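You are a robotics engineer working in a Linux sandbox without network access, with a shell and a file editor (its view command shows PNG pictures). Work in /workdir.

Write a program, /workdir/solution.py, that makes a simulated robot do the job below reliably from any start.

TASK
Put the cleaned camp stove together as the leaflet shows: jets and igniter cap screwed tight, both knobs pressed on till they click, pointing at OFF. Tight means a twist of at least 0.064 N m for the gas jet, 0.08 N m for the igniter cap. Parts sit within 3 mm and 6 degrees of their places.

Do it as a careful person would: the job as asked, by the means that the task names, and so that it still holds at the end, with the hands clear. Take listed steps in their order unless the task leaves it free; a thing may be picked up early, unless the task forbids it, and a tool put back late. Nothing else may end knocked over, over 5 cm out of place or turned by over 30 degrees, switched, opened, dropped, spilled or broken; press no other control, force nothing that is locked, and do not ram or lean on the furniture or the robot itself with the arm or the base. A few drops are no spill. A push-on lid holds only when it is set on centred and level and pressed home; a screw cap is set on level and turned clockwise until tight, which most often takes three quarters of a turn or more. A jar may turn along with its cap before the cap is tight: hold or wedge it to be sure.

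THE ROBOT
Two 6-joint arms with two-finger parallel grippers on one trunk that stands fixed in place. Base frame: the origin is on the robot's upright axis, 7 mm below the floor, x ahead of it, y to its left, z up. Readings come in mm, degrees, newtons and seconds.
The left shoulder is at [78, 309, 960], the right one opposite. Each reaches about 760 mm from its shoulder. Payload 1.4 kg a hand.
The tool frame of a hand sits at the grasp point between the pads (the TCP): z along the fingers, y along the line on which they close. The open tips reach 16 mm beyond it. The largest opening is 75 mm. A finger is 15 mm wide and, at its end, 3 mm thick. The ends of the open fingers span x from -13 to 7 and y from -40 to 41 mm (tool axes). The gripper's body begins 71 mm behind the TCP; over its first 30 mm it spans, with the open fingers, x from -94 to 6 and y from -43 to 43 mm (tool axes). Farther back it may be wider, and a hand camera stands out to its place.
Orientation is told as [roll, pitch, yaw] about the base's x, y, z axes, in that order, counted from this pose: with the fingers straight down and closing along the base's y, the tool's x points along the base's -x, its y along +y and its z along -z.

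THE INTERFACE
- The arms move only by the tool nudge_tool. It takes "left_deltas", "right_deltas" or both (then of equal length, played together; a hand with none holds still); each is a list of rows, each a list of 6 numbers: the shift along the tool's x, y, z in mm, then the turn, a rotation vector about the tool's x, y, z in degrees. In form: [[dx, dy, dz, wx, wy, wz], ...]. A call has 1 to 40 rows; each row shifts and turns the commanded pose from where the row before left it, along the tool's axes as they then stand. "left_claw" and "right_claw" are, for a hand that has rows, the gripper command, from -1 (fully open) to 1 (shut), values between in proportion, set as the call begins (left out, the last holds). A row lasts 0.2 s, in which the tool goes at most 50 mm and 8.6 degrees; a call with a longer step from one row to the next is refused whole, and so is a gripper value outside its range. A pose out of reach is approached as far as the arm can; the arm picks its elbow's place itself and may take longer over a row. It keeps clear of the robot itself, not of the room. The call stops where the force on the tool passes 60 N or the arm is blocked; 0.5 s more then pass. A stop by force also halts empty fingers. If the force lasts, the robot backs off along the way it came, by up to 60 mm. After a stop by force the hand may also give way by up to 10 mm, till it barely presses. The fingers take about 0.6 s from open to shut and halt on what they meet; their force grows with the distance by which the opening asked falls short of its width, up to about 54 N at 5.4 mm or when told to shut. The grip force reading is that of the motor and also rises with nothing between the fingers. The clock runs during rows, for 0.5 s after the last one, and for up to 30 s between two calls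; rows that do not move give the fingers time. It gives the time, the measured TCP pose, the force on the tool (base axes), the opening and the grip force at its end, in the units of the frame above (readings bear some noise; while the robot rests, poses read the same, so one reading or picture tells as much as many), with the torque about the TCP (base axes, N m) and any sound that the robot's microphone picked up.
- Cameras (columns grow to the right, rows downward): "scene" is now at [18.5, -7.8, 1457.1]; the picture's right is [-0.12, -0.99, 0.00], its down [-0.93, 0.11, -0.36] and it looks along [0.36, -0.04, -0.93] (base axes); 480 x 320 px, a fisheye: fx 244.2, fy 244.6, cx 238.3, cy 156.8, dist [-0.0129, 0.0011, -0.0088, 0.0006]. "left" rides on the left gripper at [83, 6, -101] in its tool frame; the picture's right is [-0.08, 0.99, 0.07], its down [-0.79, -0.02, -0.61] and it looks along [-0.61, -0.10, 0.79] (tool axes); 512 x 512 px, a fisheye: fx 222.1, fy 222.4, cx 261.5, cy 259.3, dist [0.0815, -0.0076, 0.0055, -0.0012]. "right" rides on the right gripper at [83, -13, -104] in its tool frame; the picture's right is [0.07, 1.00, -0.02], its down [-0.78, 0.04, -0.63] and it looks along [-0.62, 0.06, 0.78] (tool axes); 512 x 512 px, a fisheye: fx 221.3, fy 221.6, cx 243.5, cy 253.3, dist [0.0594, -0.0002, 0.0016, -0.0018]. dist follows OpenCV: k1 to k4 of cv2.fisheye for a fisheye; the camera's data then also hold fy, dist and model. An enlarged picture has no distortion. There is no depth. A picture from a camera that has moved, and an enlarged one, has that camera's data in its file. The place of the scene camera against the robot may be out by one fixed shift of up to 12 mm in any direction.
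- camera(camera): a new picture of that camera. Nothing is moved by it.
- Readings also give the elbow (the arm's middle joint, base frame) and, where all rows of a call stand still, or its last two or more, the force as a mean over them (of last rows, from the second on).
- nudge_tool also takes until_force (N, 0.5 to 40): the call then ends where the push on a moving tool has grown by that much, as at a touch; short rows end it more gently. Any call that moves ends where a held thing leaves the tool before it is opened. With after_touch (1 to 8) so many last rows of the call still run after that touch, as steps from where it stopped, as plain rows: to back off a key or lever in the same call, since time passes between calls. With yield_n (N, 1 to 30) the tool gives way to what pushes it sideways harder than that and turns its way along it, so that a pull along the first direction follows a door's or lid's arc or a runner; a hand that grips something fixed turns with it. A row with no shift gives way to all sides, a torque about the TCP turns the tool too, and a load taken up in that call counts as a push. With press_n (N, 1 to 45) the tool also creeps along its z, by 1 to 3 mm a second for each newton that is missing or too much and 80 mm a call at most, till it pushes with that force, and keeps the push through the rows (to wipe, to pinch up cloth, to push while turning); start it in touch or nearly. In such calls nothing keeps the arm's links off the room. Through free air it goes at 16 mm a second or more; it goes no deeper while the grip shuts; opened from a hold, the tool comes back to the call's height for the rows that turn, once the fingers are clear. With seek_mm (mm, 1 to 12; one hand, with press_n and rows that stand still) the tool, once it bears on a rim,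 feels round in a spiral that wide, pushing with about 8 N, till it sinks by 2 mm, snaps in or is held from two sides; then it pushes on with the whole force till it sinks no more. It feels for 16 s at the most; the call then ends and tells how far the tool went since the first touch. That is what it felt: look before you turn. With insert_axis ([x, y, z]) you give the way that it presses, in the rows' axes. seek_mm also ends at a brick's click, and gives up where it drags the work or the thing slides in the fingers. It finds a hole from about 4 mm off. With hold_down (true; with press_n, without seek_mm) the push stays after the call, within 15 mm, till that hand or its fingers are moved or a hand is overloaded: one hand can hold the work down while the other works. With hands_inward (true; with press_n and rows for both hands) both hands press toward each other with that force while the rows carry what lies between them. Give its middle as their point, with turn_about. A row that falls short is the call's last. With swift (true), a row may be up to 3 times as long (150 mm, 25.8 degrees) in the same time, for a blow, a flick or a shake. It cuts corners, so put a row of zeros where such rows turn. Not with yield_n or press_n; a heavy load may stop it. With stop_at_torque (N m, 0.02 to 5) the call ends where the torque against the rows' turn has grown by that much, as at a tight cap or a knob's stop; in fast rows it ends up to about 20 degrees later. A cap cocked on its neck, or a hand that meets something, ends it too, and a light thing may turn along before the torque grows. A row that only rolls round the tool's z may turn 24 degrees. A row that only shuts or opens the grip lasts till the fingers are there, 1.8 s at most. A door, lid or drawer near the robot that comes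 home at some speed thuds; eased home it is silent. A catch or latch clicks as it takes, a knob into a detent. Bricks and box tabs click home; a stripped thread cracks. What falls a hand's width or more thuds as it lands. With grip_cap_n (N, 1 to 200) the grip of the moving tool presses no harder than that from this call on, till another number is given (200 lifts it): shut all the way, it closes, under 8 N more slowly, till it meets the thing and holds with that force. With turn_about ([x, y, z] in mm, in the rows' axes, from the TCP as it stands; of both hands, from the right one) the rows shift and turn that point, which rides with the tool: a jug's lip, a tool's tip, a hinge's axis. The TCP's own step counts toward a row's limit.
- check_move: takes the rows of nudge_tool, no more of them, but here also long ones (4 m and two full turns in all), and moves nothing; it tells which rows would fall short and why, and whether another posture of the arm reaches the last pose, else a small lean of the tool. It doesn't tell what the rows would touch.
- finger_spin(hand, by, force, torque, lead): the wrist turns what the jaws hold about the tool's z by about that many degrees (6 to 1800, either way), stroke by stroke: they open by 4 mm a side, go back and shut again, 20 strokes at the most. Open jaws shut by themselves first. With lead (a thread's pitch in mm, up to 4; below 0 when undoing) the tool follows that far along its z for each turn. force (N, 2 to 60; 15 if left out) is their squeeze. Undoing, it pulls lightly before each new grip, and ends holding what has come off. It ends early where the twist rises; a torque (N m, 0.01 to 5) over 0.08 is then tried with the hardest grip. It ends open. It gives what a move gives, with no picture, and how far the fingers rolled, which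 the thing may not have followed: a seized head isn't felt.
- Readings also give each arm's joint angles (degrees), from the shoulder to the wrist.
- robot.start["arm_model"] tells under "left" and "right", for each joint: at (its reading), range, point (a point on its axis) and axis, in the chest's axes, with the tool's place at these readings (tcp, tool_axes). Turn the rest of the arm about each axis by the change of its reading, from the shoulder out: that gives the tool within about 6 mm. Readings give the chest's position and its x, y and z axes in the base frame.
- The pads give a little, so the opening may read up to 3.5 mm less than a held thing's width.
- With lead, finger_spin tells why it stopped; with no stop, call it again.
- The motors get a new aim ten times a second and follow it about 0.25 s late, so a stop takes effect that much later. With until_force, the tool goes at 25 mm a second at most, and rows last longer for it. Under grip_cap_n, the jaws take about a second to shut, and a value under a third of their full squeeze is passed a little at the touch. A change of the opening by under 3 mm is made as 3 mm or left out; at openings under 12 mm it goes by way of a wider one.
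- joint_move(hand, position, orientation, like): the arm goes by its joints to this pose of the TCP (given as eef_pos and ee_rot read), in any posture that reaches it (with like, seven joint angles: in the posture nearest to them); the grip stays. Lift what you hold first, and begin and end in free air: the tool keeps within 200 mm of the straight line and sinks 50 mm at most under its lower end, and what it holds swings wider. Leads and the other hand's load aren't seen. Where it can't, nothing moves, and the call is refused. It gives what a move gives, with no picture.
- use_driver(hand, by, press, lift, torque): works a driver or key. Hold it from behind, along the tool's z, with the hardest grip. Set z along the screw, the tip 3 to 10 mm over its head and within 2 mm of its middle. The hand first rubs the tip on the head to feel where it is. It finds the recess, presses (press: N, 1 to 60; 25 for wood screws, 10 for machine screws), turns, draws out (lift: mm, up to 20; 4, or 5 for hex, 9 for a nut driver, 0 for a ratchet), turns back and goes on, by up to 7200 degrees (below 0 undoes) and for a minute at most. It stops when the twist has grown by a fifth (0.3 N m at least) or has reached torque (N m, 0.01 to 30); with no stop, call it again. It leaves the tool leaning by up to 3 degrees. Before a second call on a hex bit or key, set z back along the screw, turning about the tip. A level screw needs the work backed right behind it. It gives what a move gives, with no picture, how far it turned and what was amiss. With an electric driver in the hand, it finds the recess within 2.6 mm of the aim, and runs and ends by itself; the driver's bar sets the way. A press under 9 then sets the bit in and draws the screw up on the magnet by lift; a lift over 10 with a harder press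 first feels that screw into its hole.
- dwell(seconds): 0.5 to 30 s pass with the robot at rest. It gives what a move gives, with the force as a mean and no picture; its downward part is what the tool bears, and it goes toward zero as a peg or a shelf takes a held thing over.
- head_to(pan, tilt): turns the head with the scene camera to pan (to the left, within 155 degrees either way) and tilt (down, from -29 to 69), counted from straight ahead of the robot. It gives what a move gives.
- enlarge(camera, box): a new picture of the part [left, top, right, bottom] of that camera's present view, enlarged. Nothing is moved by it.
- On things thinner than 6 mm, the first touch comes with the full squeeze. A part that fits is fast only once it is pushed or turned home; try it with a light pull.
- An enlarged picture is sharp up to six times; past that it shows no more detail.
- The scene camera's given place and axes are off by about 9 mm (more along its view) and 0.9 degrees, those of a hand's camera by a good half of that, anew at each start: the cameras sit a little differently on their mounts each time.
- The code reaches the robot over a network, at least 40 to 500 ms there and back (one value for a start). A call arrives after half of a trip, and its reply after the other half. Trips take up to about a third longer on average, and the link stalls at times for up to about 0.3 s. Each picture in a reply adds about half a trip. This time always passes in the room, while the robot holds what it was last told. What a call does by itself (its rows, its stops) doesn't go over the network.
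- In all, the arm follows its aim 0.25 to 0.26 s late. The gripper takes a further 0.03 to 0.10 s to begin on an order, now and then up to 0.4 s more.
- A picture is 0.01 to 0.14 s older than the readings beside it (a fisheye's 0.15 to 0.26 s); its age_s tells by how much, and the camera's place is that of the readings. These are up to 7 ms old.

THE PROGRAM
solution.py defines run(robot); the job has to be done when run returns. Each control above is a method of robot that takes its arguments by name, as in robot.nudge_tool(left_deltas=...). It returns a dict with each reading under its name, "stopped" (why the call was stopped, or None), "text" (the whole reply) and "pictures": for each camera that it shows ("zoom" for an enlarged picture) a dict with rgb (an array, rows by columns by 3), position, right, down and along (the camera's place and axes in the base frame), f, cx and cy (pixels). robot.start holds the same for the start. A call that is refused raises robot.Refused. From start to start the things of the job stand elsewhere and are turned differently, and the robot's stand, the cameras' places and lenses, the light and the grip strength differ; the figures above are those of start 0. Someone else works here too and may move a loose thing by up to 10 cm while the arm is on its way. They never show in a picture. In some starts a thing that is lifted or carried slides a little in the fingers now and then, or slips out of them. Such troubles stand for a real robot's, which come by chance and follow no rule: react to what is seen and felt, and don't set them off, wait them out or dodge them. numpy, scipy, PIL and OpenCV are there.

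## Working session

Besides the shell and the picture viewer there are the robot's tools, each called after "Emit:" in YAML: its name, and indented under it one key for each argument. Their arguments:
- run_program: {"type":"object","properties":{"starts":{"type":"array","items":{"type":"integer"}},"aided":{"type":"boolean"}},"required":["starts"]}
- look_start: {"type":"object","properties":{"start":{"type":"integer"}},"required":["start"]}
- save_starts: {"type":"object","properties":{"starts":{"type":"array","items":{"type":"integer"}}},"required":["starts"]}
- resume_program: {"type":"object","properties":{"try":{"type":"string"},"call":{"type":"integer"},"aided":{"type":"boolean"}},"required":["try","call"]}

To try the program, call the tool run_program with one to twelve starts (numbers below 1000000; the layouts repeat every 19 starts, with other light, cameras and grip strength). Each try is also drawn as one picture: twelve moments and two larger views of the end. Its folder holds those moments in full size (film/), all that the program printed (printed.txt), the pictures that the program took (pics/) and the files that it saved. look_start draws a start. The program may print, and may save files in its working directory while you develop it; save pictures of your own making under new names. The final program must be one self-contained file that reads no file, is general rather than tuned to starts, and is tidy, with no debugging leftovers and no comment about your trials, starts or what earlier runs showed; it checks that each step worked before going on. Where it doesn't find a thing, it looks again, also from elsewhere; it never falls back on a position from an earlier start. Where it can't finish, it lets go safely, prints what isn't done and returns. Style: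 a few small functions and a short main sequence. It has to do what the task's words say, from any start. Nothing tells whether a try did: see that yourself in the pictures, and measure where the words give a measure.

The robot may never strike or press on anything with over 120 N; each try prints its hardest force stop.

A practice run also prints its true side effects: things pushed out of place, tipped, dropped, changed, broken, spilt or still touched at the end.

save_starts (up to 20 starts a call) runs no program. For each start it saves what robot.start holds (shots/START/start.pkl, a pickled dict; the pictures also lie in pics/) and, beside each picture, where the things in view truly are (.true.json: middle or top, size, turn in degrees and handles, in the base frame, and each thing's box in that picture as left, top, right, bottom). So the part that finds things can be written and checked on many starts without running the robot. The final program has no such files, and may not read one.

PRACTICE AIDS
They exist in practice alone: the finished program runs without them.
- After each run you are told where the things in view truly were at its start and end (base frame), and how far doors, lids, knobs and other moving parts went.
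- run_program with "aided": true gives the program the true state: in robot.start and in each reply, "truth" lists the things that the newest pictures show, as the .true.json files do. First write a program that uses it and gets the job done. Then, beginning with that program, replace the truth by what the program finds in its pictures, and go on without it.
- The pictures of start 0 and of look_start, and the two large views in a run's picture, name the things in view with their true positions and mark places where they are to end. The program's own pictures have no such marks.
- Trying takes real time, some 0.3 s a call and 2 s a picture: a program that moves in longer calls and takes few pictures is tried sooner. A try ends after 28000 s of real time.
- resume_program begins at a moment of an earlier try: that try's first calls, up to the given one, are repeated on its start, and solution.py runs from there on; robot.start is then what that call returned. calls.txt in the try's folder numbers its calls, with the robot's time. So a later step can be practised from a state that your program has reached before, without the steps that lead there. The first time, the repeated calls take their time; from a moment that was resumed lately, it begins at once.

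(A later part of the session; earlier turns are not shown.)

```bash
cd /workdir && for r in 023_start11 023_start7; do stat -c '%y %n' runs/$r/start.pkl runs/$r/log.txt runs/$r/film.png runs/$r/state_* | sort | awk '{print substr($2,1,8),$4}' | tr '\n' ' ' | sed "s#runs/$r/##g"; echo; done; nproc; dev/L 023_start7 | grep -v STATE | cut -c1-200 | sed -n '14,400p'
```

```text
00:00:00 film.png 04:09:02 start.pkl 04:10:36 state_41.pkl 04:13:02 state_84.pkl 04:16:03 state_132.pkl 04:16:53 state_153.pkl 04:18:43 state_192.pkl 04:19:26 state_211.pkl 04:20:09 state_230.pkl 04:20:56 state_249.pkl 04:21:52 state_268.pkl 04:22:52 state_291.pkl 04:24:21 state_322.pkl 04:28:34 state_370.pkl 04:32:47 state_412.pkl 04:35:17 state_446.pkl 04:37:28 log.txt 
00:00:00 film.png 04:09:02 start.pkl 04:10:29 state_42.pkl 04:13:13 state_101.pkl 04:15:27 state_143.pkl 04:17:16 state_184.pkl 04:18:10 state_207.pkl 04:19:01 state_234.pkl 04:22:09 state_329.pkl 04:25:02 state_423.pkl 04:26:07 state_461.pkl 04:26:39 state_487.pkl 04:27:04 state_512.pkl 04:27:44 state_543.pkl 04:28:08 log.txt 
2
[12 t5] spot large gas jet 1.23 [-7.1  1.4 -0.3  0.   0. ]
[27 t40] left [-0.29 -0.38  1.16 -2.03  0.51  0.62] [-1.23 -5.1   3.1  -0.58  0.57  0.62] [-4.27 -3.    4.69  0.19 -0.09  0.01]
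[42 t64] right [ 0.25  0.07  0.89 -0.12  0.48  1.91] [ 4.54 -0.62  7.74 -0.06 -0.04 -0.27] [ 4.01 -1.64  5.52 -0.23 -0.13  0.  ]
[42 t64] PLAN large gas jet 5.4 [507.77 -95.45 770.42   0.   -40.    31.89] [567.21  35.95 819.96   0.   -40.    55.  ]
[47 t71] seen large gas jet [-0.4 -0.5  0.9  0.   0.2] to go [ 2.86 -3.21 -1.15]
[49 t72] seen large gas jet [-0.6 -1.   1.3  0.   0.1] to go [ 2.59 -0.16  1.61]
[51 t74] seen large gas jet [-1.  -1.1  0.9  0.   0. ] to go [-0.21 -0.63  0.25]
[54 t77] held 12.7 [-0.9  0.9  1.7  0.   0.5] vs plan [ 0.19  0.68  0.5   0.07 -0.19  0.59]
[57 t79] hover gap [-0.3 -0.1 17.8 -0.2  0.2  0. ] true [  0.9  -0.5  17.8 126. ] sc [0.59 0.69]
[60 t84] lowered gap [-0.7  0.3  2.9  0.3  0.3  0.3] true [  0.9  -0.5   2.8 126. ] sc [0.56 0.71] F [-3.4 -1.7  4. ] M [ 0.02  0.02 -0.06] lag [ 0.06  2.18  0.66  0.88  0.8  -0.15] open 12.7 ff 60.8
[61 t89] stroke 9 [567.85  36.23 820.     0.07 -39.96  75.04] [562.48  43.87 820.01  -0.04 -39.94  -4.9 ]
[63 t94] turn 40 F [ 2.2 -0.5  0.3] M [-0.12  0.08  0.08] lag [ 0.2   0.91 -0.48  0.85  0.07  0.74] open 13.0 ff 60.2
[65 t99] turn 120 F [-7.1 -6.9  0.3] M [-0.01  0.11  0.07] lag [ 0.18  1.   -0.55  0.41  0.23  0.47] open 13.0 ff 59.6
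[67 t104] turn 200 F [-6.  -6.2  0.5] M [-0.16  0.23  0.07] lag [ 0.23  1.12 -0.8   0.98  0.27  1.08] open 13.0 ff 60.2
[69 t109] turn 280 F [-6.5 -6.5  0.1] M [-0.15  0.21  0.09] lag [ 0.21  1.21 -0.86  0.9   0.18  0.81] open 13.0 ff 59.6
[71 t114] turn 360 F [-6.2 -6.5  0.5] M [-0.01  0.02  0.06] lag [ 0.17  0.93 -0.8   0.9   0.08  0.61] open 13.0 ff 59.7
[73 t119] turn 440 F [-5.4 -5.6 -0.2] M [-0.12  0.18  0.07] lag [ 0.19  0.93 -1.1   1.32  0.06  0.6 ] open 13.0 ff 60.1
[75 t124] turn 520 F [-6.4 -6.3 -0.5] M [0.   0.02 0.11] lag [ 0.13  0.89 -0.98  0.85  0.26  0.38] open 13.0 ff 60.0
[77 t129] turn 600 F [-6.  -7.3 -0.1] M [-0.05  0.05  0.04] lag [0.19 0.51 0.05 0.11 0.16 0.31] open 13.0 ff 59.8
[79 t135] turn 680 F [-6.4 -6.8  0.4] M [0.03 0.   0.03] lag [ 0.14  0.71 -0.54  0.42  0.06  0.01] open 12.7 ff 60.4
[81 t140] turn 760 F [-4.9 -6.5  0.6] M [-0.13  0.37  0.09] lag [ 0.17  1.06 -0.71  0.68  0.08  0.61] open 13.0 ff 60.1
[83 t144] turn 840 F [2. 0. 0.] M [-0.09  0.27  0.06] lag [ 0.16  0.88 -0.43  0.63 -0.19  0.4 ] open 13.0 ff 60.3
[85 t150] turn 920 F [-5.2 -7.3  0.5] M [-0.04  0.15  0.08] lag [ 0.12  1.02 -0.47  0.83 -0.5   0.42] open 13.0 ff 59.8
[87 t154] turn 1000 F [0.9 0.  0.4] M [-0.03  0.14  0.09] lag [ 0.2   0.89 -0.37  0.52  0.1   0.64] open 12.7 ff 59.8
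[97 t167] twist 1080 [0.26 0.46 0.39 0.6  0.45 0.52] 0.4466666666666667 gap [ 0.1  1.3 -0.2  0.1 -0.1  0.6] true [  0.5   1.   -0.2 126. ] sc [0.62 0.72]
[101 t171] LEFT large gas jet gap [-0.   0.2 -0.2  0.2 -0.2 -0.4] true [  0.5   1.   -0.2 127. ] sc [0.6  0.64]
[102 t180] PLAN small gas jet 5.5 [477.32 355.   770.99   0.   -15.     5.24] [554.04 205.91 822.57  -0.04 -14.97   4.56]
[107 t186] seen small gas jet [-2.6  1.1  1.9  0.   0.2] to go [-1.13  0.37 -0.86]
[110 t189] held 12.7 [-2.1  0.2  1.3  0.   0.4] vs plan [-0.03  0.38 -0.54 -0.   -0.41 -0.15]
[113 t191] hover gap [ 1.   0.2 18.2 -0.2  0.1  0.2] true [ 1.  -0.6 16.8 34. ] sc [0.65 0.7 ]
[116 t194] lowered gap [-0.1  0.8  2.7  0.4  0.1 -0.4] true [ 0.  -0.5  2.8 33. ] sc [0.66 0.69] F [-5.6  0.6  3.6] M [ 0.06 -0.17 -0.03] lag [-0.17  1.88  0.52  0.49 -0.2   0.08] open 12.7 ff 59.6
[117 t197] stroke 19 [556.16 205.7  820.94  -0.06  -9.99  84.64] [556.45 208.86 820.94   0.06 -10.01 -95.38]
[119 t204] turn 40 F [-3.5  0.9  1.1] M [-0.08  0.32  0.08] lag [ 0.08  0.22 -0.52  0.91  0.3  -0.5 ] open 13.0 ff 60.1
[121 t212] turn 220 F [-7.4  1.2  0.1] M [ 0.01 -0.22  0.04] lag [ 0.13 -0.45  0.4   0.18  0.14 -0.17] open 13.0 ff 60.1
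[123 t220] turn 400 F [-0.5 -0.4  0.4] M [ 0.    0.28 -0.02] lag [ 0.16 -0.5  -0.37  0.62  0.2  -0.33] open 13.0 ff 60.5
[125 t228] turn 580 F [-2.   0.6  0.8] M [0.09 0.11 0.07] lag [ 0.25 -0.42  0.    0.16  0.31 -0.32] open 13.0 ff 60.0
[127 t236] turn 760 F [1.4 0.3 0.3] M [-0.08 -0.22  0.04] lag [ 0.2  -0.68  1.22 -0.87  0.32 -0.45] open 13.0 ff 60.2
[129 t244] turn 940 F [-4.9 -0.1  0.9] M [ 0.04 -0.03  0.69] lag [ 0.4  -0.53  1.01 -0.22  0.12 -4.09] open 13.0 ff 59.9
[139 t261] twist 1120 [0.71 0.57 0.71 0.73 0.52 0.7 ] 0.6566666666666666 gap [ 0.1  0.1  0.3 -0.2 -0.3  0.3] true [ 0.4  0.9 -0.2 32. ] sc [0.62 0.66]
[143 t266] LEFT small gas jet gap [ 0.4 -0.  -0.3 -0.2  0.  -0.8] true [ 0.4  0.9 -0.2 32. ] sc [0.63 0.65]
[144 t271] STOPOVER inf 6.9540829332512235 2.719764446582799 [ 523.59 -251.3   747.69   -0.     -0.   -150.  ]
[149 t281] seen large burner head [-0.1  0.9  0.1 -0.1  0.5] to go [ 0.98 -2.   -0.03]
[152 t283] held 57.0 [-0.7  1.3  2.8 -0.1  1.9] vs plan [-1.07 -0.4   0.1   0.41 -0.47 -0.22]
[156 t293] PLAN large burner head 6.7 [ 518.88 -245.71  770.45    0.    -40.    -70.02] [564.    44.99 817.74  -0.36 -40.08  -5.04]
[161 t300] seen large burner head [-0.4 -5.8  0.4 -0.4  0.8] to go [ 0.39 -4.82  1.19]
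[163 t302] seen large burner head [-0.2 -6.2  0.3 -0.7  0.7] to go [ 2.35 -0.64  1.8 ]
[165 t304] seen large burner head [-0.  -6.   0.5 -0.6  0.8] to go [1.76 0.25 0.59]
[168 t307] held 56.4 [ 0.4 -3.5  1.7 -1.7  0.8] vs plan [-0.26  0.08  1.59  0.09 -0.35 -1.57]
[171 t310] hover gap [-2.7 -2.6 17.9 -0.8 -0.4 -0.1] true [-3.8 -7.  17.   2. ] sc [0.55 0.64]
[174 t316] lowered gap [-4.8  8.4 12.7  2.9  0.1  0.6] true [-4.9  3.2 12.   2. ] sc [0.6  0.68] F [-0.9 -0.2  6.1] M [-0.19 -0.13 -0.03] lag [-0.57  2.3   0.66  2.23 -1.92  0.15] open 56.4 ff 60.2
[177 t319] hover gap [ 1.7 -6.2 14.  -0.7 -0.2  0.6] true [ 0.7 -8.9 14.   2. ] sc [0.58 0.67]
[180 t325] lowered gap [0.2 1.3 0.1 0.7 0.7 0. ] true [-0.8 -0.7  0.   1. ] sc [0.63 0.67] F [ 0.3 -0.1  2.2] M [0.02 0.04 0.03] lag [-0.27  1.05  0.64  2.22 -1.1  -0.18] open 56.4 ff 59.9
[184 t329] LEFT large burner head gap [ 0.2  1.  -0.5  0.2  0.2  0.1] true [-0.8 -0.7  0.   1. ] sc [0.56 0.64]
[185 t338] PLAN small burner head 4.2 [475.93 426.22 771.04   0.   -20.    84.78] [553.69 210.48 818.83  -0.07 -20.05 -65.36]
[190 t346] seen small burner head [-3.5  4.4  0.4  1.2  0.4] to go [-2.84  0.41 -1.4 ]
[192 t348] seen small burner head [-3.2  4.9  0.4  1.4  0.4] to go [1.94 1.17 2.07]
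[194 t350] seen small burner head [-3.3  5.   0.3  1.5  0.5] to go [-0.37 -0.25 -0.18]
[197 t354] held 45.4 [-3.1  4.   1.7  1.1  1. ] vs plan [-1.13 -0.16  0.11  0.32 -0.29  0.65]
[200 t360] hover gap [-3.1 -0.4 24.3 -0.2  0.2  0.4] true [-5.3 -1.9 25.   0. ] sc [0.65 0.6 ]
[203 t364] lowered gap [ 0.4  0.1 -0.8 -0.3  0.1 -0.8] true [-0.3 -1.3  0.   0. ] sc [0.69 0.65] F [-0.1  0.5  3. ] M [-0.01 -0.04 -0.03] lag [ 0.28  1.25  1.31 -0.11  0.62  0.06] open 45.4 ff 60.2
[207 t368] LEFT small burner head gap [ 0.   0.5 -0.8  0.1  0.3 -1.1] true [-0.2 -0.2  0.  -1. ] sc [0.66 0.64]
[208 t372] PLAN large flame ring 4.1 [ 465.8  -183.47  771.4     0.    -40.     21.91] [563.44  41.86 834.28  -0.58 -40.21  15.16]
[213 t378] seen large flame ring [1.2 1.4 0.5 0.  0.3] to go [ 3.08 -0.65  4.05]
[215 t380] seen large flame ring [ 1.7 -0.3  0.6  0.   0.2] to go [ 1.98 -1.33  2.37]
[217 t382] seen large flame ring [ 1.3 -0.4  0.7  0.   0.3] to go [ 2.05 -0.41  2.09]
[219 t384] seen large flame ring [ 1.2 -0.6  0.4  0.   0.2] to go [-1.88 -0.52 -2.02]
[221 t385] seen large flame ring [ 1.1 -0.6  0.5  0.   0.3] to go [-1.58 -0.14 -1.52]
[224 t388] held 57.0 [1.  1.4 1.4 0.  0.8] vs plan [-1.37 -0.18 -1.56 -0.5   0.29  0.76]
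[227 t391] hover gap [-0.3 -3.2 11.8 -0.4 -0.9  0.2] true [  0.1  -6.   11.3 -11. ] sc [0.62 0.71]
[230 t394] lowered gap [-0.2  1.5 -1.   0.5  0.3 -0.1] true [  0.5  -0.   -0.7 -11. ] sc [0.58 0.74] F [1.8 2.3 5.4] M [-0.17  0.15 -0.02] lag [-0.27  1.76 -0.21  1.66 -1.05 -0.06] open 57.0 ff 60.4
[234 t400] LEFT large flame ring gap [ 0.2  0.7 -1.4 -0.1  0.  -0.1] true [  0.5  -0.   -0.7 -12. ] sc [0.62 0.64]
[235 t405] PLAN small flame ring 1.8 [418.75 391.29 771.92   0.   -15.    15.58] [552.69 207.89 834.14   0.03 -15.23 -15.39]
[240 t411] seen small flame ring [-2.6  1.3  0.1  0.   0.3] to go [-2.94 -0.6   0.09]
[242 t413] seen small flame ring [-2.5  1.4  0.   0.   0.3] to go [-1.04 -1.08  0.33]
[245 t416] held 44.8 [-1.6  2.   0.8  0.   1.2] vs plan [-0.48  0.27  1.24  0.25  0.4   0.05]
[248 t419] hover gap [-1.8 -1.  15.  -0.5 -0.2 -0.1] true [ -2.2  -3.4  16.3 -65. ] sc [0.64 0.68]
[251 t422] lowered gap [-0.4  2.   1.8  0.4  0.3  0.3] true [ -1.   -0.5   2.3 -65. ] sc [0.66 0.71] F [1.7 0.9 4.1] M [-0.09 -0.02 -0.01] lag [0.31 1.33 1.33 0.12 0.22 0.23] open 44.8 ff 59.9
[254 t424] hover gap [-0.2 -1.3 13.5 -0.7  0.1 -0.2] true [ -0.2  -3.5  14.3 -65. ] sc [0.66 0.68]
[257 t427] lowered gap [ 0.3  0.8  1.8  0.5 -0.   0.3] true [ -0.   -1.5   2.3 -65. ] sc [0.64 0.72] F [ 2.6 -0.3  5.1] M [ 0.1  -0.03  0.03] lag [0.18 1.32 1.3  0.17 0.16 0.23] open 44.8 ff 59.2
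[260 t429] hover gap [-0.3 -0.7 16.1 -0.3 -0.1 -0.1] true [ -1.2  -3.5  17.3 -65. ] sc [0.66 0.68]
[263 t432] lowered gap [-0.3  1.5  1.5  0.6 -0.1  0.4] true [ -1.   -1.5   2.3 -65. ] sc [0.65 0.7 ] F [-0.7  0.1  3.1] M [-0.09 -0.02  0.  ] lag [0.28 1.5  1.35 0.33 0.28 0.19] open 44.8 ff 60.1
[266 t435] hover gap [-0.3 -0.7 12.6 -0.2 -0.1 -0.1] true [ -1.2  -3.5  13.3 -65. ] sc [0.65 0.69]
[269 t437] lowered gap [0.1 0.7 1.9 0.7 0.2 0.3] true [ -0.1  -2.5   2.3 -65. ] sc [0.65 0.71] F [0.6 0.  3.6] M [-0.05 -0.01 -0.06] lag [0.39 1.38 0.98 0.94 0.14 0.19] open 44.8 ff 59.9
[272 t440] hover gap [-0.5 -2.1 13.7 -0.4 -0.  -0.3] true [ -1.2  -4.5  15.3 -65. ] sc [0.66 0.69]
[275 t442] lowered gap [-1.3 -1.2  4.1  0.   0.2  0.4] true [ -1.2  -3.5   5.3 -65. ] sc [0.65 0.69] F [-0.4  0.1  5.8] M [-0.04  0.02 -0.02] lag [ 0.32  1.44  1.67 -0.61  0.08  0.25] open 44.8 ff 59.
[278 t445] hover gap [ 0.1 -1.5 11.4 -0.4 -0.1 -0.2] true [ -0.2  -4.5  12.3 -65. ] sc [0.66 0.69]
[281 t448] lowered gap [0.4 0.8 1.7 0.4 0.2 0.4] true [ -0.   -1.5   2.3 -65. ] sc [0.65 0.71] F [ 4.2 -0.6  4.3] M [-0.04  0.03 -0.01] lag [0.35 1.29 1.   0.67 0.24 0.33] open 44.8 ff 60.5
[284 t450] hover gap [ 0.2 -2.2  9.4 -0.6  0.1 -0.3] true [ -0.2  -4.5  10.3 -66. ] sc [0.66 0.69]
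[287 t453] lowered gap [ 0.6  0.7  1.9  0.6 -0.1  0.3] true [ -0.1  -2.5   2.3 -65. ] sc [0.66 0.71] F [ 1.3 -0.7  3.7] M [-0.06  0.02  0.02] lag [0.23 0.97 1.09 0.86 0.32 0.36] open 44.8 ff 59.8
[290 t455] hover gap [-1.5 -2.5 10.  -0.7  0.1 -0.2] true [ -2.3  -5.4  11.3 -66. ] sc [0.65 0.68]
[293 t458] lowered gap [-0.2  1.   1.7  0.6 -0.1  0.3] true [ -1.   -1.5   2.3 -65. ] sc [0.65 0.7 ] F [ 1.4 -0.1  2.6] M [ 0.    0.01 -0.04] lag [0.33 0.97 1.2  0.65 0.39 0.34] open 44.8 ff 60.7
[296 t460] hover gap [-0.6 -3.1 13.6 -0.6 -0.1 -0.3] true [ -1.3  -5.5  14.3 -66. ] sc [0.66 0.68]
[299 t463] lowered gap [-0.5 -4.1  5.  -0.1  0.3  0.2] true [ -1.4  -6.5   6.3 -65. ] sc [0.67 0.7 ] F [ 1.  -1.1  7.1] M [-0.03  0.09  0.  ] lag [ 0.35  1.71  1.4  -0.98  0.17  0.44] open 44.8 ff 59.
[302 t465] hover gap [ 0.2 -0.1 15.2  0.3 -0.1 -0.4] true [ -0.3  -5.5  11.3 -66. ] sc [0.53 0.67]
[305 t471] lowered gap [-0.5 -1.5  4.2 -0.5  0.5  0.3] true [ -1.2  -4.5   5.3 -65. ] sc [0.64 0.7 ] F [ 1.4 -0.4  5.4] M [-0.05 -0.01 -0.05] lag [ 0.14  1.72  1.49 -0.52  0.12  0.37] open 44.8 ff 59.
[306 t474] TROUBLE the small flame ring does not drop into its place
[317 t489] stove [np.float64(0.29), np.float64(0.69)]
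[322 t489] spot igniter cap 1.66 [-0.3  0.5 -0.3  0.   0. ]
[323 t489] spot small pan support 1.69 [ 0.6  0.4 -0.9  0.3  0. ]
[324 t489] spot large pan support 1.7 [ 1.1  0.1 -0.5 -0.2  0. ]
[325 t489] spot small flame ring 1.66 [ 0.3 -0.1 -0.3  0.   0. ]
[326 t489] spot large burner cap 1.69 [ 1.1 -0.6 -0.3  0.   0. ]
[327 t489] spot small burner cap 1.75 [ 0.4  0.9 -0.3  0.   0. ]
[328 t489] spot small gas knob 1.64 [ 1.1  0.6 -0.3 -1.5  0. ]
[329 t489] spot large gas knob 1.68 [ 1.  -0.4 -0.2  1.8  0. ]
[329 t489] PLAN small flame ring 1.8 [443.86 410.22 771.92  -0.   -15.    14.88] [553.51 205.72 832.39   0.   -15.   -15.45]
[334 t499] seen small flame ring [-1.7  1.8  0.3  0.   0.2] to go [-2.45 -1.23  0.72]
[336 t501] seen small flame ring [-1.8  1.3  0.5  0.   0.3] to go [-0.   -0.58  1.13]
[339 t504] held 44.8 [-1.3  2.2  0.9  0.   0.8] vs plan [-0.28  0.25  1.42  0.27  0.13 -0.02]
[342 t507] hover gap [ 0.5  1.2 14.3 -0.6  0.1 -0.3] true [ -0.   -1.5  15.3 -96. ] sc [0.66 0.68]
[345 t510] lowered gap [-0.6 -1.4  4.1  0.1  0.2  0.2] true [ -1.2  -4.5   5.3 -95. ] sc [0.65 0.7 ] F [-2.7 -0.6  5. ] M [ 0.03 -0.02  0.  ] lag [ 0.37  1.74  1.19 -0.36  0.29  0.46] open 44.8 ff 59.
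[348 t512] hover gap [-1.6  0.9 14.4 -0.2 -0.2 -0.3] true [ -2.   -1.4  15.3 -96. ] sc [0.67 0.69]
[351 t515] lowered gap [-0.2  1.9  1.7  0.4 -0.   0.5] true [ -1.   -0.5   2.3 -95. ] sc [0.66 0.7 ] F [1.  0.1 4.1] M [-0.05 -0.03 -0.02] lag [0.44 1.83 0.6  0.54 0.44 0.37] open 44.8 ff 59.7
[354 t517] hover gap [-0.1  0.3 12.8 -0.2 -0.2 -0.2] true [ -0.1  -2.5  14.3 -96. ] sc [0.67 0.69]
[357 t520] lowered gap [-1.8 -0.6  4.1 -0.2  0.5  0.4] true [ -2.2  -3.4   5.3 -95. ] sc [0.67 0.69] F [-4.2 -0.1  4.3] M [-0.02 -0.04 -0.03] lag [ 0.48  1.55  1.24 -0.31  0.25  0.4 ] open 44.8 ff 60.
[360 t522] hover gap [ 0.6  0.6 14.9 -0.3 -0.2 -0.2] true [ -0.   -1.5  16.3 -96. ] sc [0.66 0.69]
[363 t525] lowered gap [-0.1  0.8  1.9  0.2  0.2  0.4] true [ -0.   -1.5   3.3 -95. ] sc [0.65 0.71] F [ 2.2 -0.5  5.7] M [-0.05 -0.01  0.03] lag [ 0.46  1.51  1.33 -0.14  0.31  0.39] open 44.8 ff 60.
[366 t528] hover gap [ 0.5 -0.9  9.9 -0.4 -0.1 -0.2] true [ -0.2  -4.5  10.3 -96. ] sc [0.58 0.68]
[369 t533] lowered gap [-0.2  0.9  2.   0.2  0.4  0.4] true [ -1.   -1.5   3.3 -95. ] sc [0.66 0.7 ] F [ 1.  -0.3  2.1] M [-0.01  0.04  0.01] lag [0.39 1.19 0.95 0.42 0.12 0.28] open 44.8 ff 59.3
[372 t535] hover gap [ 0.3 -0.4 14.3 -0.4  0.  -0.4] true [ -0.2  -3.5  14.3 -96. ] sc [0.65 0.68]
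[375 t538] lowered gap [-0.3 -2.8  5.  -0.3  0.2  0.3] true [ -0.3  -5.5   6.3 -96. ] sc [0.67 0.69] F [-1.2  0.3  4.5] M [0.   0.12 0.  ] lag [ 0.38  1.77  1.34 -0.93  0.3   0.43] open 44.8 ff 59.4
[378 t541] hover gap [ 1.6  0.9 16.9  0.1 -0.2 -0.2] true [  1.   -1.6  18.3 -96. ] sc [0.66 0.69]
[381 t544] lowered gap [0.5 0.7 1.9 0.1 0.3 0.2] true [ -0.   -1.5   3.3 -96. ] sc [0.66 0.71] F [-0.9  0.9  6. ] M [ 0.04  0.01 -0.05] lag [0.18 1.96 0.82 0.1  0.22 0.39] open 44.8 ff 59.8
[384 t546] hover gap [ 0.8  0.5 14.6 -0.1 -0.1 -0.3] true [ -0.1  -2.5  15.3 -96. ] sc [0.65 0.69]
[387 t549] lowered gap [0.1 1.  1.9 0.  0.2 0.3] true [ -0.   -1.5   3.3 -96. ] sc [0.65 0.71] F [-0.6  0.3  3.6] M [-0.07 -0.01 -0.01] lag [ 0.21  1.52  1.28 -0.11  0.27  0.43] open 44.8 ff 59.7
[390 t551] hover gap [ 0.  -0.8 14.4 -0.4 -0.  -0.4] true [ -0.2  -3.5  15.3 -96. ] sc [0.66 0.68]
[393 t554] lowered gap [0.4 1.4 1.8 0.4 0.2 0.5] true [ -0.   -1.5   2.3 -96. ] sc [0.66 0.7 ] F [0.8 0.  4.5] M [-0.07 -0.02 -0.05] lag [0.3  1.53 1.07 0.13 0.14 0.34] open 44.8 ff 59.9
[396 t556] hover gap [ 0.3 -1.6 13.1 -0.2  0.1 -0.3] true [ -0.2  -4.5  14.3 -96. ] sc [0.67 0.68]
[399 t559] lowered gap [0.8 0.5 2.1 0.3 0.  0.1] true [ -0.1  -2.5   3.3 -96. ] sc [0.65 0.7 ] F [ 0.5 -0.3  3.3] M [ 0.02 -0.01  0.03] lag [0.16 1.73 0.51 0.62 0.06 0.52] open 44.8 ff 59.9
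[400 t562] TROUBLE the small flame ring does not drop into its place
[411 t576] stove [np.float64(0.29), np.float64(0.69)]
[416 t576] spot igniter cap 1.65 [-0.3  0.5 -0.3  0.   0. ]
[417 t576] spot small pan support 1.69 [ 0.9  0.6 -1.2  0.3  0. ]
[418 t576] spot large pan support 1.69 [ 1.3  0.  -0.7 -0.3  0. ]
[419 t576] spot small flame ring 1.63 [0.4 0.4 0.1 0.  0. ]
[420 t576] spot large burner cap 1.7 [ 1.2 -0.7 -0.3  0.   0. ]
[421 t576] spot small burner cap 1.75 [ 0.4  0.9 -0.3  0.   0. ]
[422 t576] spot small gas knob 1.65 [ 0.1  0.6 -0.3 -2.5  0. ]
[423 t576] spot large gas knob 1.67 [ 1.  -0.4 -0.2  1.8  0. ]
[423 t576] PLAN small flame ring 1.8 [442.   409.74 772.34   0.   -15.    14.82] [553.5  205.73 832.42   0.   -15.   -15.45]
[428 t587] seen small flame ring [-2.   2.3  0.2  0.   0.2] to go [-3.19 -1.32 -1.38]
[430 t588] seen small flame ring [-1.6  1.2  0.2  0.   0.3] to go [-1.13 -0.71  0.51]
[433 t591] held 44.8 [-1.6  2.2  1.   0.   0.7] vs plan [-0.71 -0.67  0.69  0.11  0.52  0.11]
[436 t594] hover gap [ 2.3  0.4 16.7 -0.3 -0.1 -0.4] true [   1.9   -2.7   18.3 -126. ] sc [0.67 0.68]
[439 t597] lowered gap [-0.1  1.5  1.1  0.6 -0.3  0.4] true [  -1.    -1.5    1.3 -125. ] sc [0.65 0.69] F [-7.6  1.4  3.8] M [-0.02 -0.02  0.05] lag [0.05 1.78 0.96 0.37 0.56 0.2 ] open 44.8 ff 60.3
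[442 t600] hover gap [-2.4 -0.9 15.7 -0.3  0.1 -0.1] true [  -3.2   -3.3   17.3 -126. ] sc [0.66 0.68]
[445 t603] lowered gap [-0.2  2.   0.8  0.5 -0.3  0.4] true [  -1.    -0.5    1.3 -126. ] sc [0.65 0.68] F [0.3 0.2 4.2] M [-0.07  0.01 -0.04] lag [0.39 1.52 1.21 0.16 0.46 0.41] open 44.8 ff 60.0
[448 t605] hover gap [-1.7 -0.9 13.4 -0.2  0.2 -0.3] true [  -2.2   -3.4   14.3 -126. ] sc [0.66 0.68]
[451 t608] lowered gap [ 0.3 -1.5  4.  -0.1 -0.   0.3] true [  -0.2   -4.5    5.3 -126. ] sc [0.66 0.68] F [-1.3  0.4  4.7] M [ 0.02 -0.05 -0.04] lag [ 0.37  1.61  1.18 -0.19  0.1   0.29] open 44.8 ff
[454 t610] hover gap [-0.5 -3.7 11.7 -0.8  0.  -0. ] true [  -1.4   -6.5   12.3 -126. ] sc [0.66 0.67]
[457 t613] lowered gap [-0.2  1.3  1.1  0.4 -0.1  0.1] true [  -1.    -1.5    2.3 -126. ] sc [0.65 0.69] F [ 3.9 -0.6  4.6] M [-0.03  0.04  0.03] lag [0.21 1.37 0.74 0.37 0.41 0.12] open 44.8 ff 59.8
[461 t617] LEFT small flame ring gap [-0.4  0.5 -1.9 -0.2  0.3 -0.1] true [  -1.    -1.5   -0.7 -126. ] sc [0.67 0.68]
[462 t620] PLAN large burner cap 6.0 [ 441.43 -271.23  767.49    0.    -40.    -38.07] [564.36  41.25 845.87  -0.32 -40.08  24.97]
[467 t627] seen large burner cap [ 10.  -10.6   1.2   0.    1.5] to go [ 12.61 -11.92   0.94]
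[469 t629] TROUBLE the large burner cap is not where it was expected
[476 t637] stove [np.float64(0.29), np.float64(0.68)]
[481 t637] spot igniter cap 1.66 [-0.3  0.5 -0.3  0.   0. ]
[482 t637] spot small pan support 1.69 [ 1.1  0.8 -1.5  0.3  0. ]
[483 t637] spot large pan support 1.7 [ 1.6  0.1 -0.9 -0.2  0. ]
[484 t637] spot large burner cap 1.67 [ 0.3 -0.1  1.2  0.   0. ]
[485 t637] spot small burner cap 1.75 [ 0.4  0.9 -0.3  0.   0. ]
[486 t637] spot small gas knob 1.64 [ 0.   0.6 -0.2 -1.1  0. ]
[487 t637] spot large gas knob 1.68 [ 1.2 -0.3 -0.2  2.   0. ]
[487 t637] PLAN large burner cap 5.3 [ 439.91 -271.66  768.92    0.    -40.    -28.01] [562.41  38.56 843.84   0.   -40.    24.55]
[492 t647] seen large burner cap [-7.3  7.8 12.7  0.  15.1] to go [-4.07  6.92 12.74]
[494 t649] TROUBLE the large burner cap is not where it was expected
[501 t657] stove [np.float64(0.29), np.float64(0.68)]
[506 t657] spot igniter cap 1.65 [-0.3  0.5 -0.3  0.   0. ]
[507 t657] spot small pan support 1.69 [ 1.3  0.9 -1.7  0.3  0. ]
[508 t657] spot large pan support 1.7 [ 1.7  0.  -1.  -0.3  0. ]
[509 t657] spot large burner cap 1.68 [-5.9  4.3 12.6  0.   0. ]
[510 t657] spot small burner cap 1.75 [ 0.4  0.9 -0.3  0.   0. ]
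[511 t657] spot small gas knob 1.64 [ 0.   0.6 -0.2 -0.9  0. ]
[512 t657] spot large gas knob 1.68 [ 1.2 -0.3 -0.2  2.   0. ]
[512 t657] PLAN large burner cap 4.4 [ 433.32 -268.01  780.33   -0.    -40.    -21.97] [562.44  38.55 843.77  -0.   -40.    24.55]
[517 t668] seen large burner cap [-9.9  6.3 13.9  0.  16. ] to go [-6.87  6.97 13.96]
[519 t670] seen large burner cap [-19.    3.3   5.5   0.    3.4] to go [-10.79  -1.32  -1.8 ]
[521 t672] seen large burner cap [-20.1   3.1   5.7   0.    3.2] to go [-7.85 -0.4  -2.29]
[523 t674] seen large burner cap [-8.1 -8.6  5.2  0.  14.9] to go [ 10.73 -11.    -3.15]
[525 t676] TROUBLE the large burner cap is not where it was expected
[532 t684] stove [np.float64(0.29), np.float64(0.69)]
[537 t684] spot igniter cap 1.65 [-0.3  0.5 -0.3  0.   0. ]
[538 t684] spot small pan support 1.69 [ 1.4  1.  -1.9  0.3  0. ]
[539 t684] spot large pan support 1.7 [ 2.3  0.  -1.2 -0.1  0. ]
[540 t684] spot large burner cap 1.7 [-1.4  0.9  5.2  0.   0. ]
[541 t684] spot small burner cap 1.76 [ 0.4  0.9 -0.3  0.   0. ]
[542 t684] spot small gas knob 1.64 [ 0.   0.5 -0.2 -0.9  0. ]
[543 t684] spot large gas knob 1.67 [ 1.4 -0.7 -0.1 -0.1  0. ]
[543 t684] PLAN large burner cap 5.1 [ 438.31 -271.41  772.92    0.    -40.    -30.44] [562.37  38.55 843.84   0.   -40.    24.55]
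[548 t694] seen large burner cap [ 14.5 -11.8   1.1   0.    2. ] to go [ 17.36 -11.22   0.96]
[550 t696] seen large burner cap [ 13.8 -12.6  -0.4   0.    1.3] to go [ 8.46 -4.34 -3.23]
[552 t698] seen large burner cap [ 12.2 -12.2  -0.3   0.    1.1] to go [ 4.71 -2.9  -3.64]
[554 t700] seen large burner cap [10.8 -7.1  9.2  0.  12.4] to go [0.48 0.61 7.2 ]
[556 t702] seen large burner cap [ 5.2  0.1 11.9  0.  13.9] to go [-4.6   7.12 10.46]
[556 t702] TROUBLE the fingers do not get round the large burner cap
FAILED the fingers do not get round the large burner cap
```

```bash
cd /workdir && grep -n 'fit#' runs/023_start7/log.txt | awk -F'[][]' '{split($2,a," "); if (a[1]>=462 && a[1]<=500) print}' | cut -c1-150
```

```text
395:[464 t624]   fit#220 trace_part 0.62 [-2.64 -0.38  1.45 -1.47 -0.45  0.03]
396:[467 t627]   fit#221 trace_part 0.36 [ 5.14 -2.34  1.56  0.08  1.38  0.24]
397:[467 t627]   fit#222 trace_part 0.46 [11.52 -9.46 -0.03 -0.28  1.43  0.04]
399:[469 t629]   fit#223 trace_part 0.44 [-0.41 -0.96  0.    0.46  1.02  0.09]
400:[469 t629]   fit#224 trace_part 0.44 [-1.29 -0.49  0.32  0.48  1.49  0.05]
402:[476 t637]   fit#225 find_stove 0.29 [ 1.85 -7.36 34.55 -1.07  1.66 -0.32]
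403:[476 t637]   fit#226 find_stove 0.68 [19.32  1.85 -6.62 -0.09  0.11 -0.45]
405:[477 t637]   fit#227 find_tray 0.77 [ 3.13  1.84 -0.01 -0.01  0.04  0.16]
406:[478 t637]   fit#228 find_tray 0.77 [ 3.81 -0.8  -0.01  0.02  0.05 -0.14]
416:[489 t644]   fit#229 trace_part 0.62 [-1.41 -0.38  0.05 -1.   -0.64  0.02]
417:[492 t647]   fit#230 trace_part 0.40 [ 6.28 -1.88  1.02 -0.82  1.25  0.24]
418:[492 t647]   fit#231 trace_part 0.52 [-6.25  8.25 11.45 15.07  0.88  0.06]
420:[494 t649]   fit#232 trace_part 0.30 [-0.96 -5.46 -2.42  0.04  0.7  -0.02]
421:[494 t649]   fit#233 trace_part 0.45 [-10.24   5.95   6.5   12.66  -0.4    0.18]
```

```bash
cd /workdir && dev/M 023_start7 3 420 220 221 222 229 230 231; ls runs/023_start7/pics | wc -l; ls runs/023_start7/pics | tail -3
```

```text
580
599_zoom.png
601_zoom.json
601_zoom.png
```

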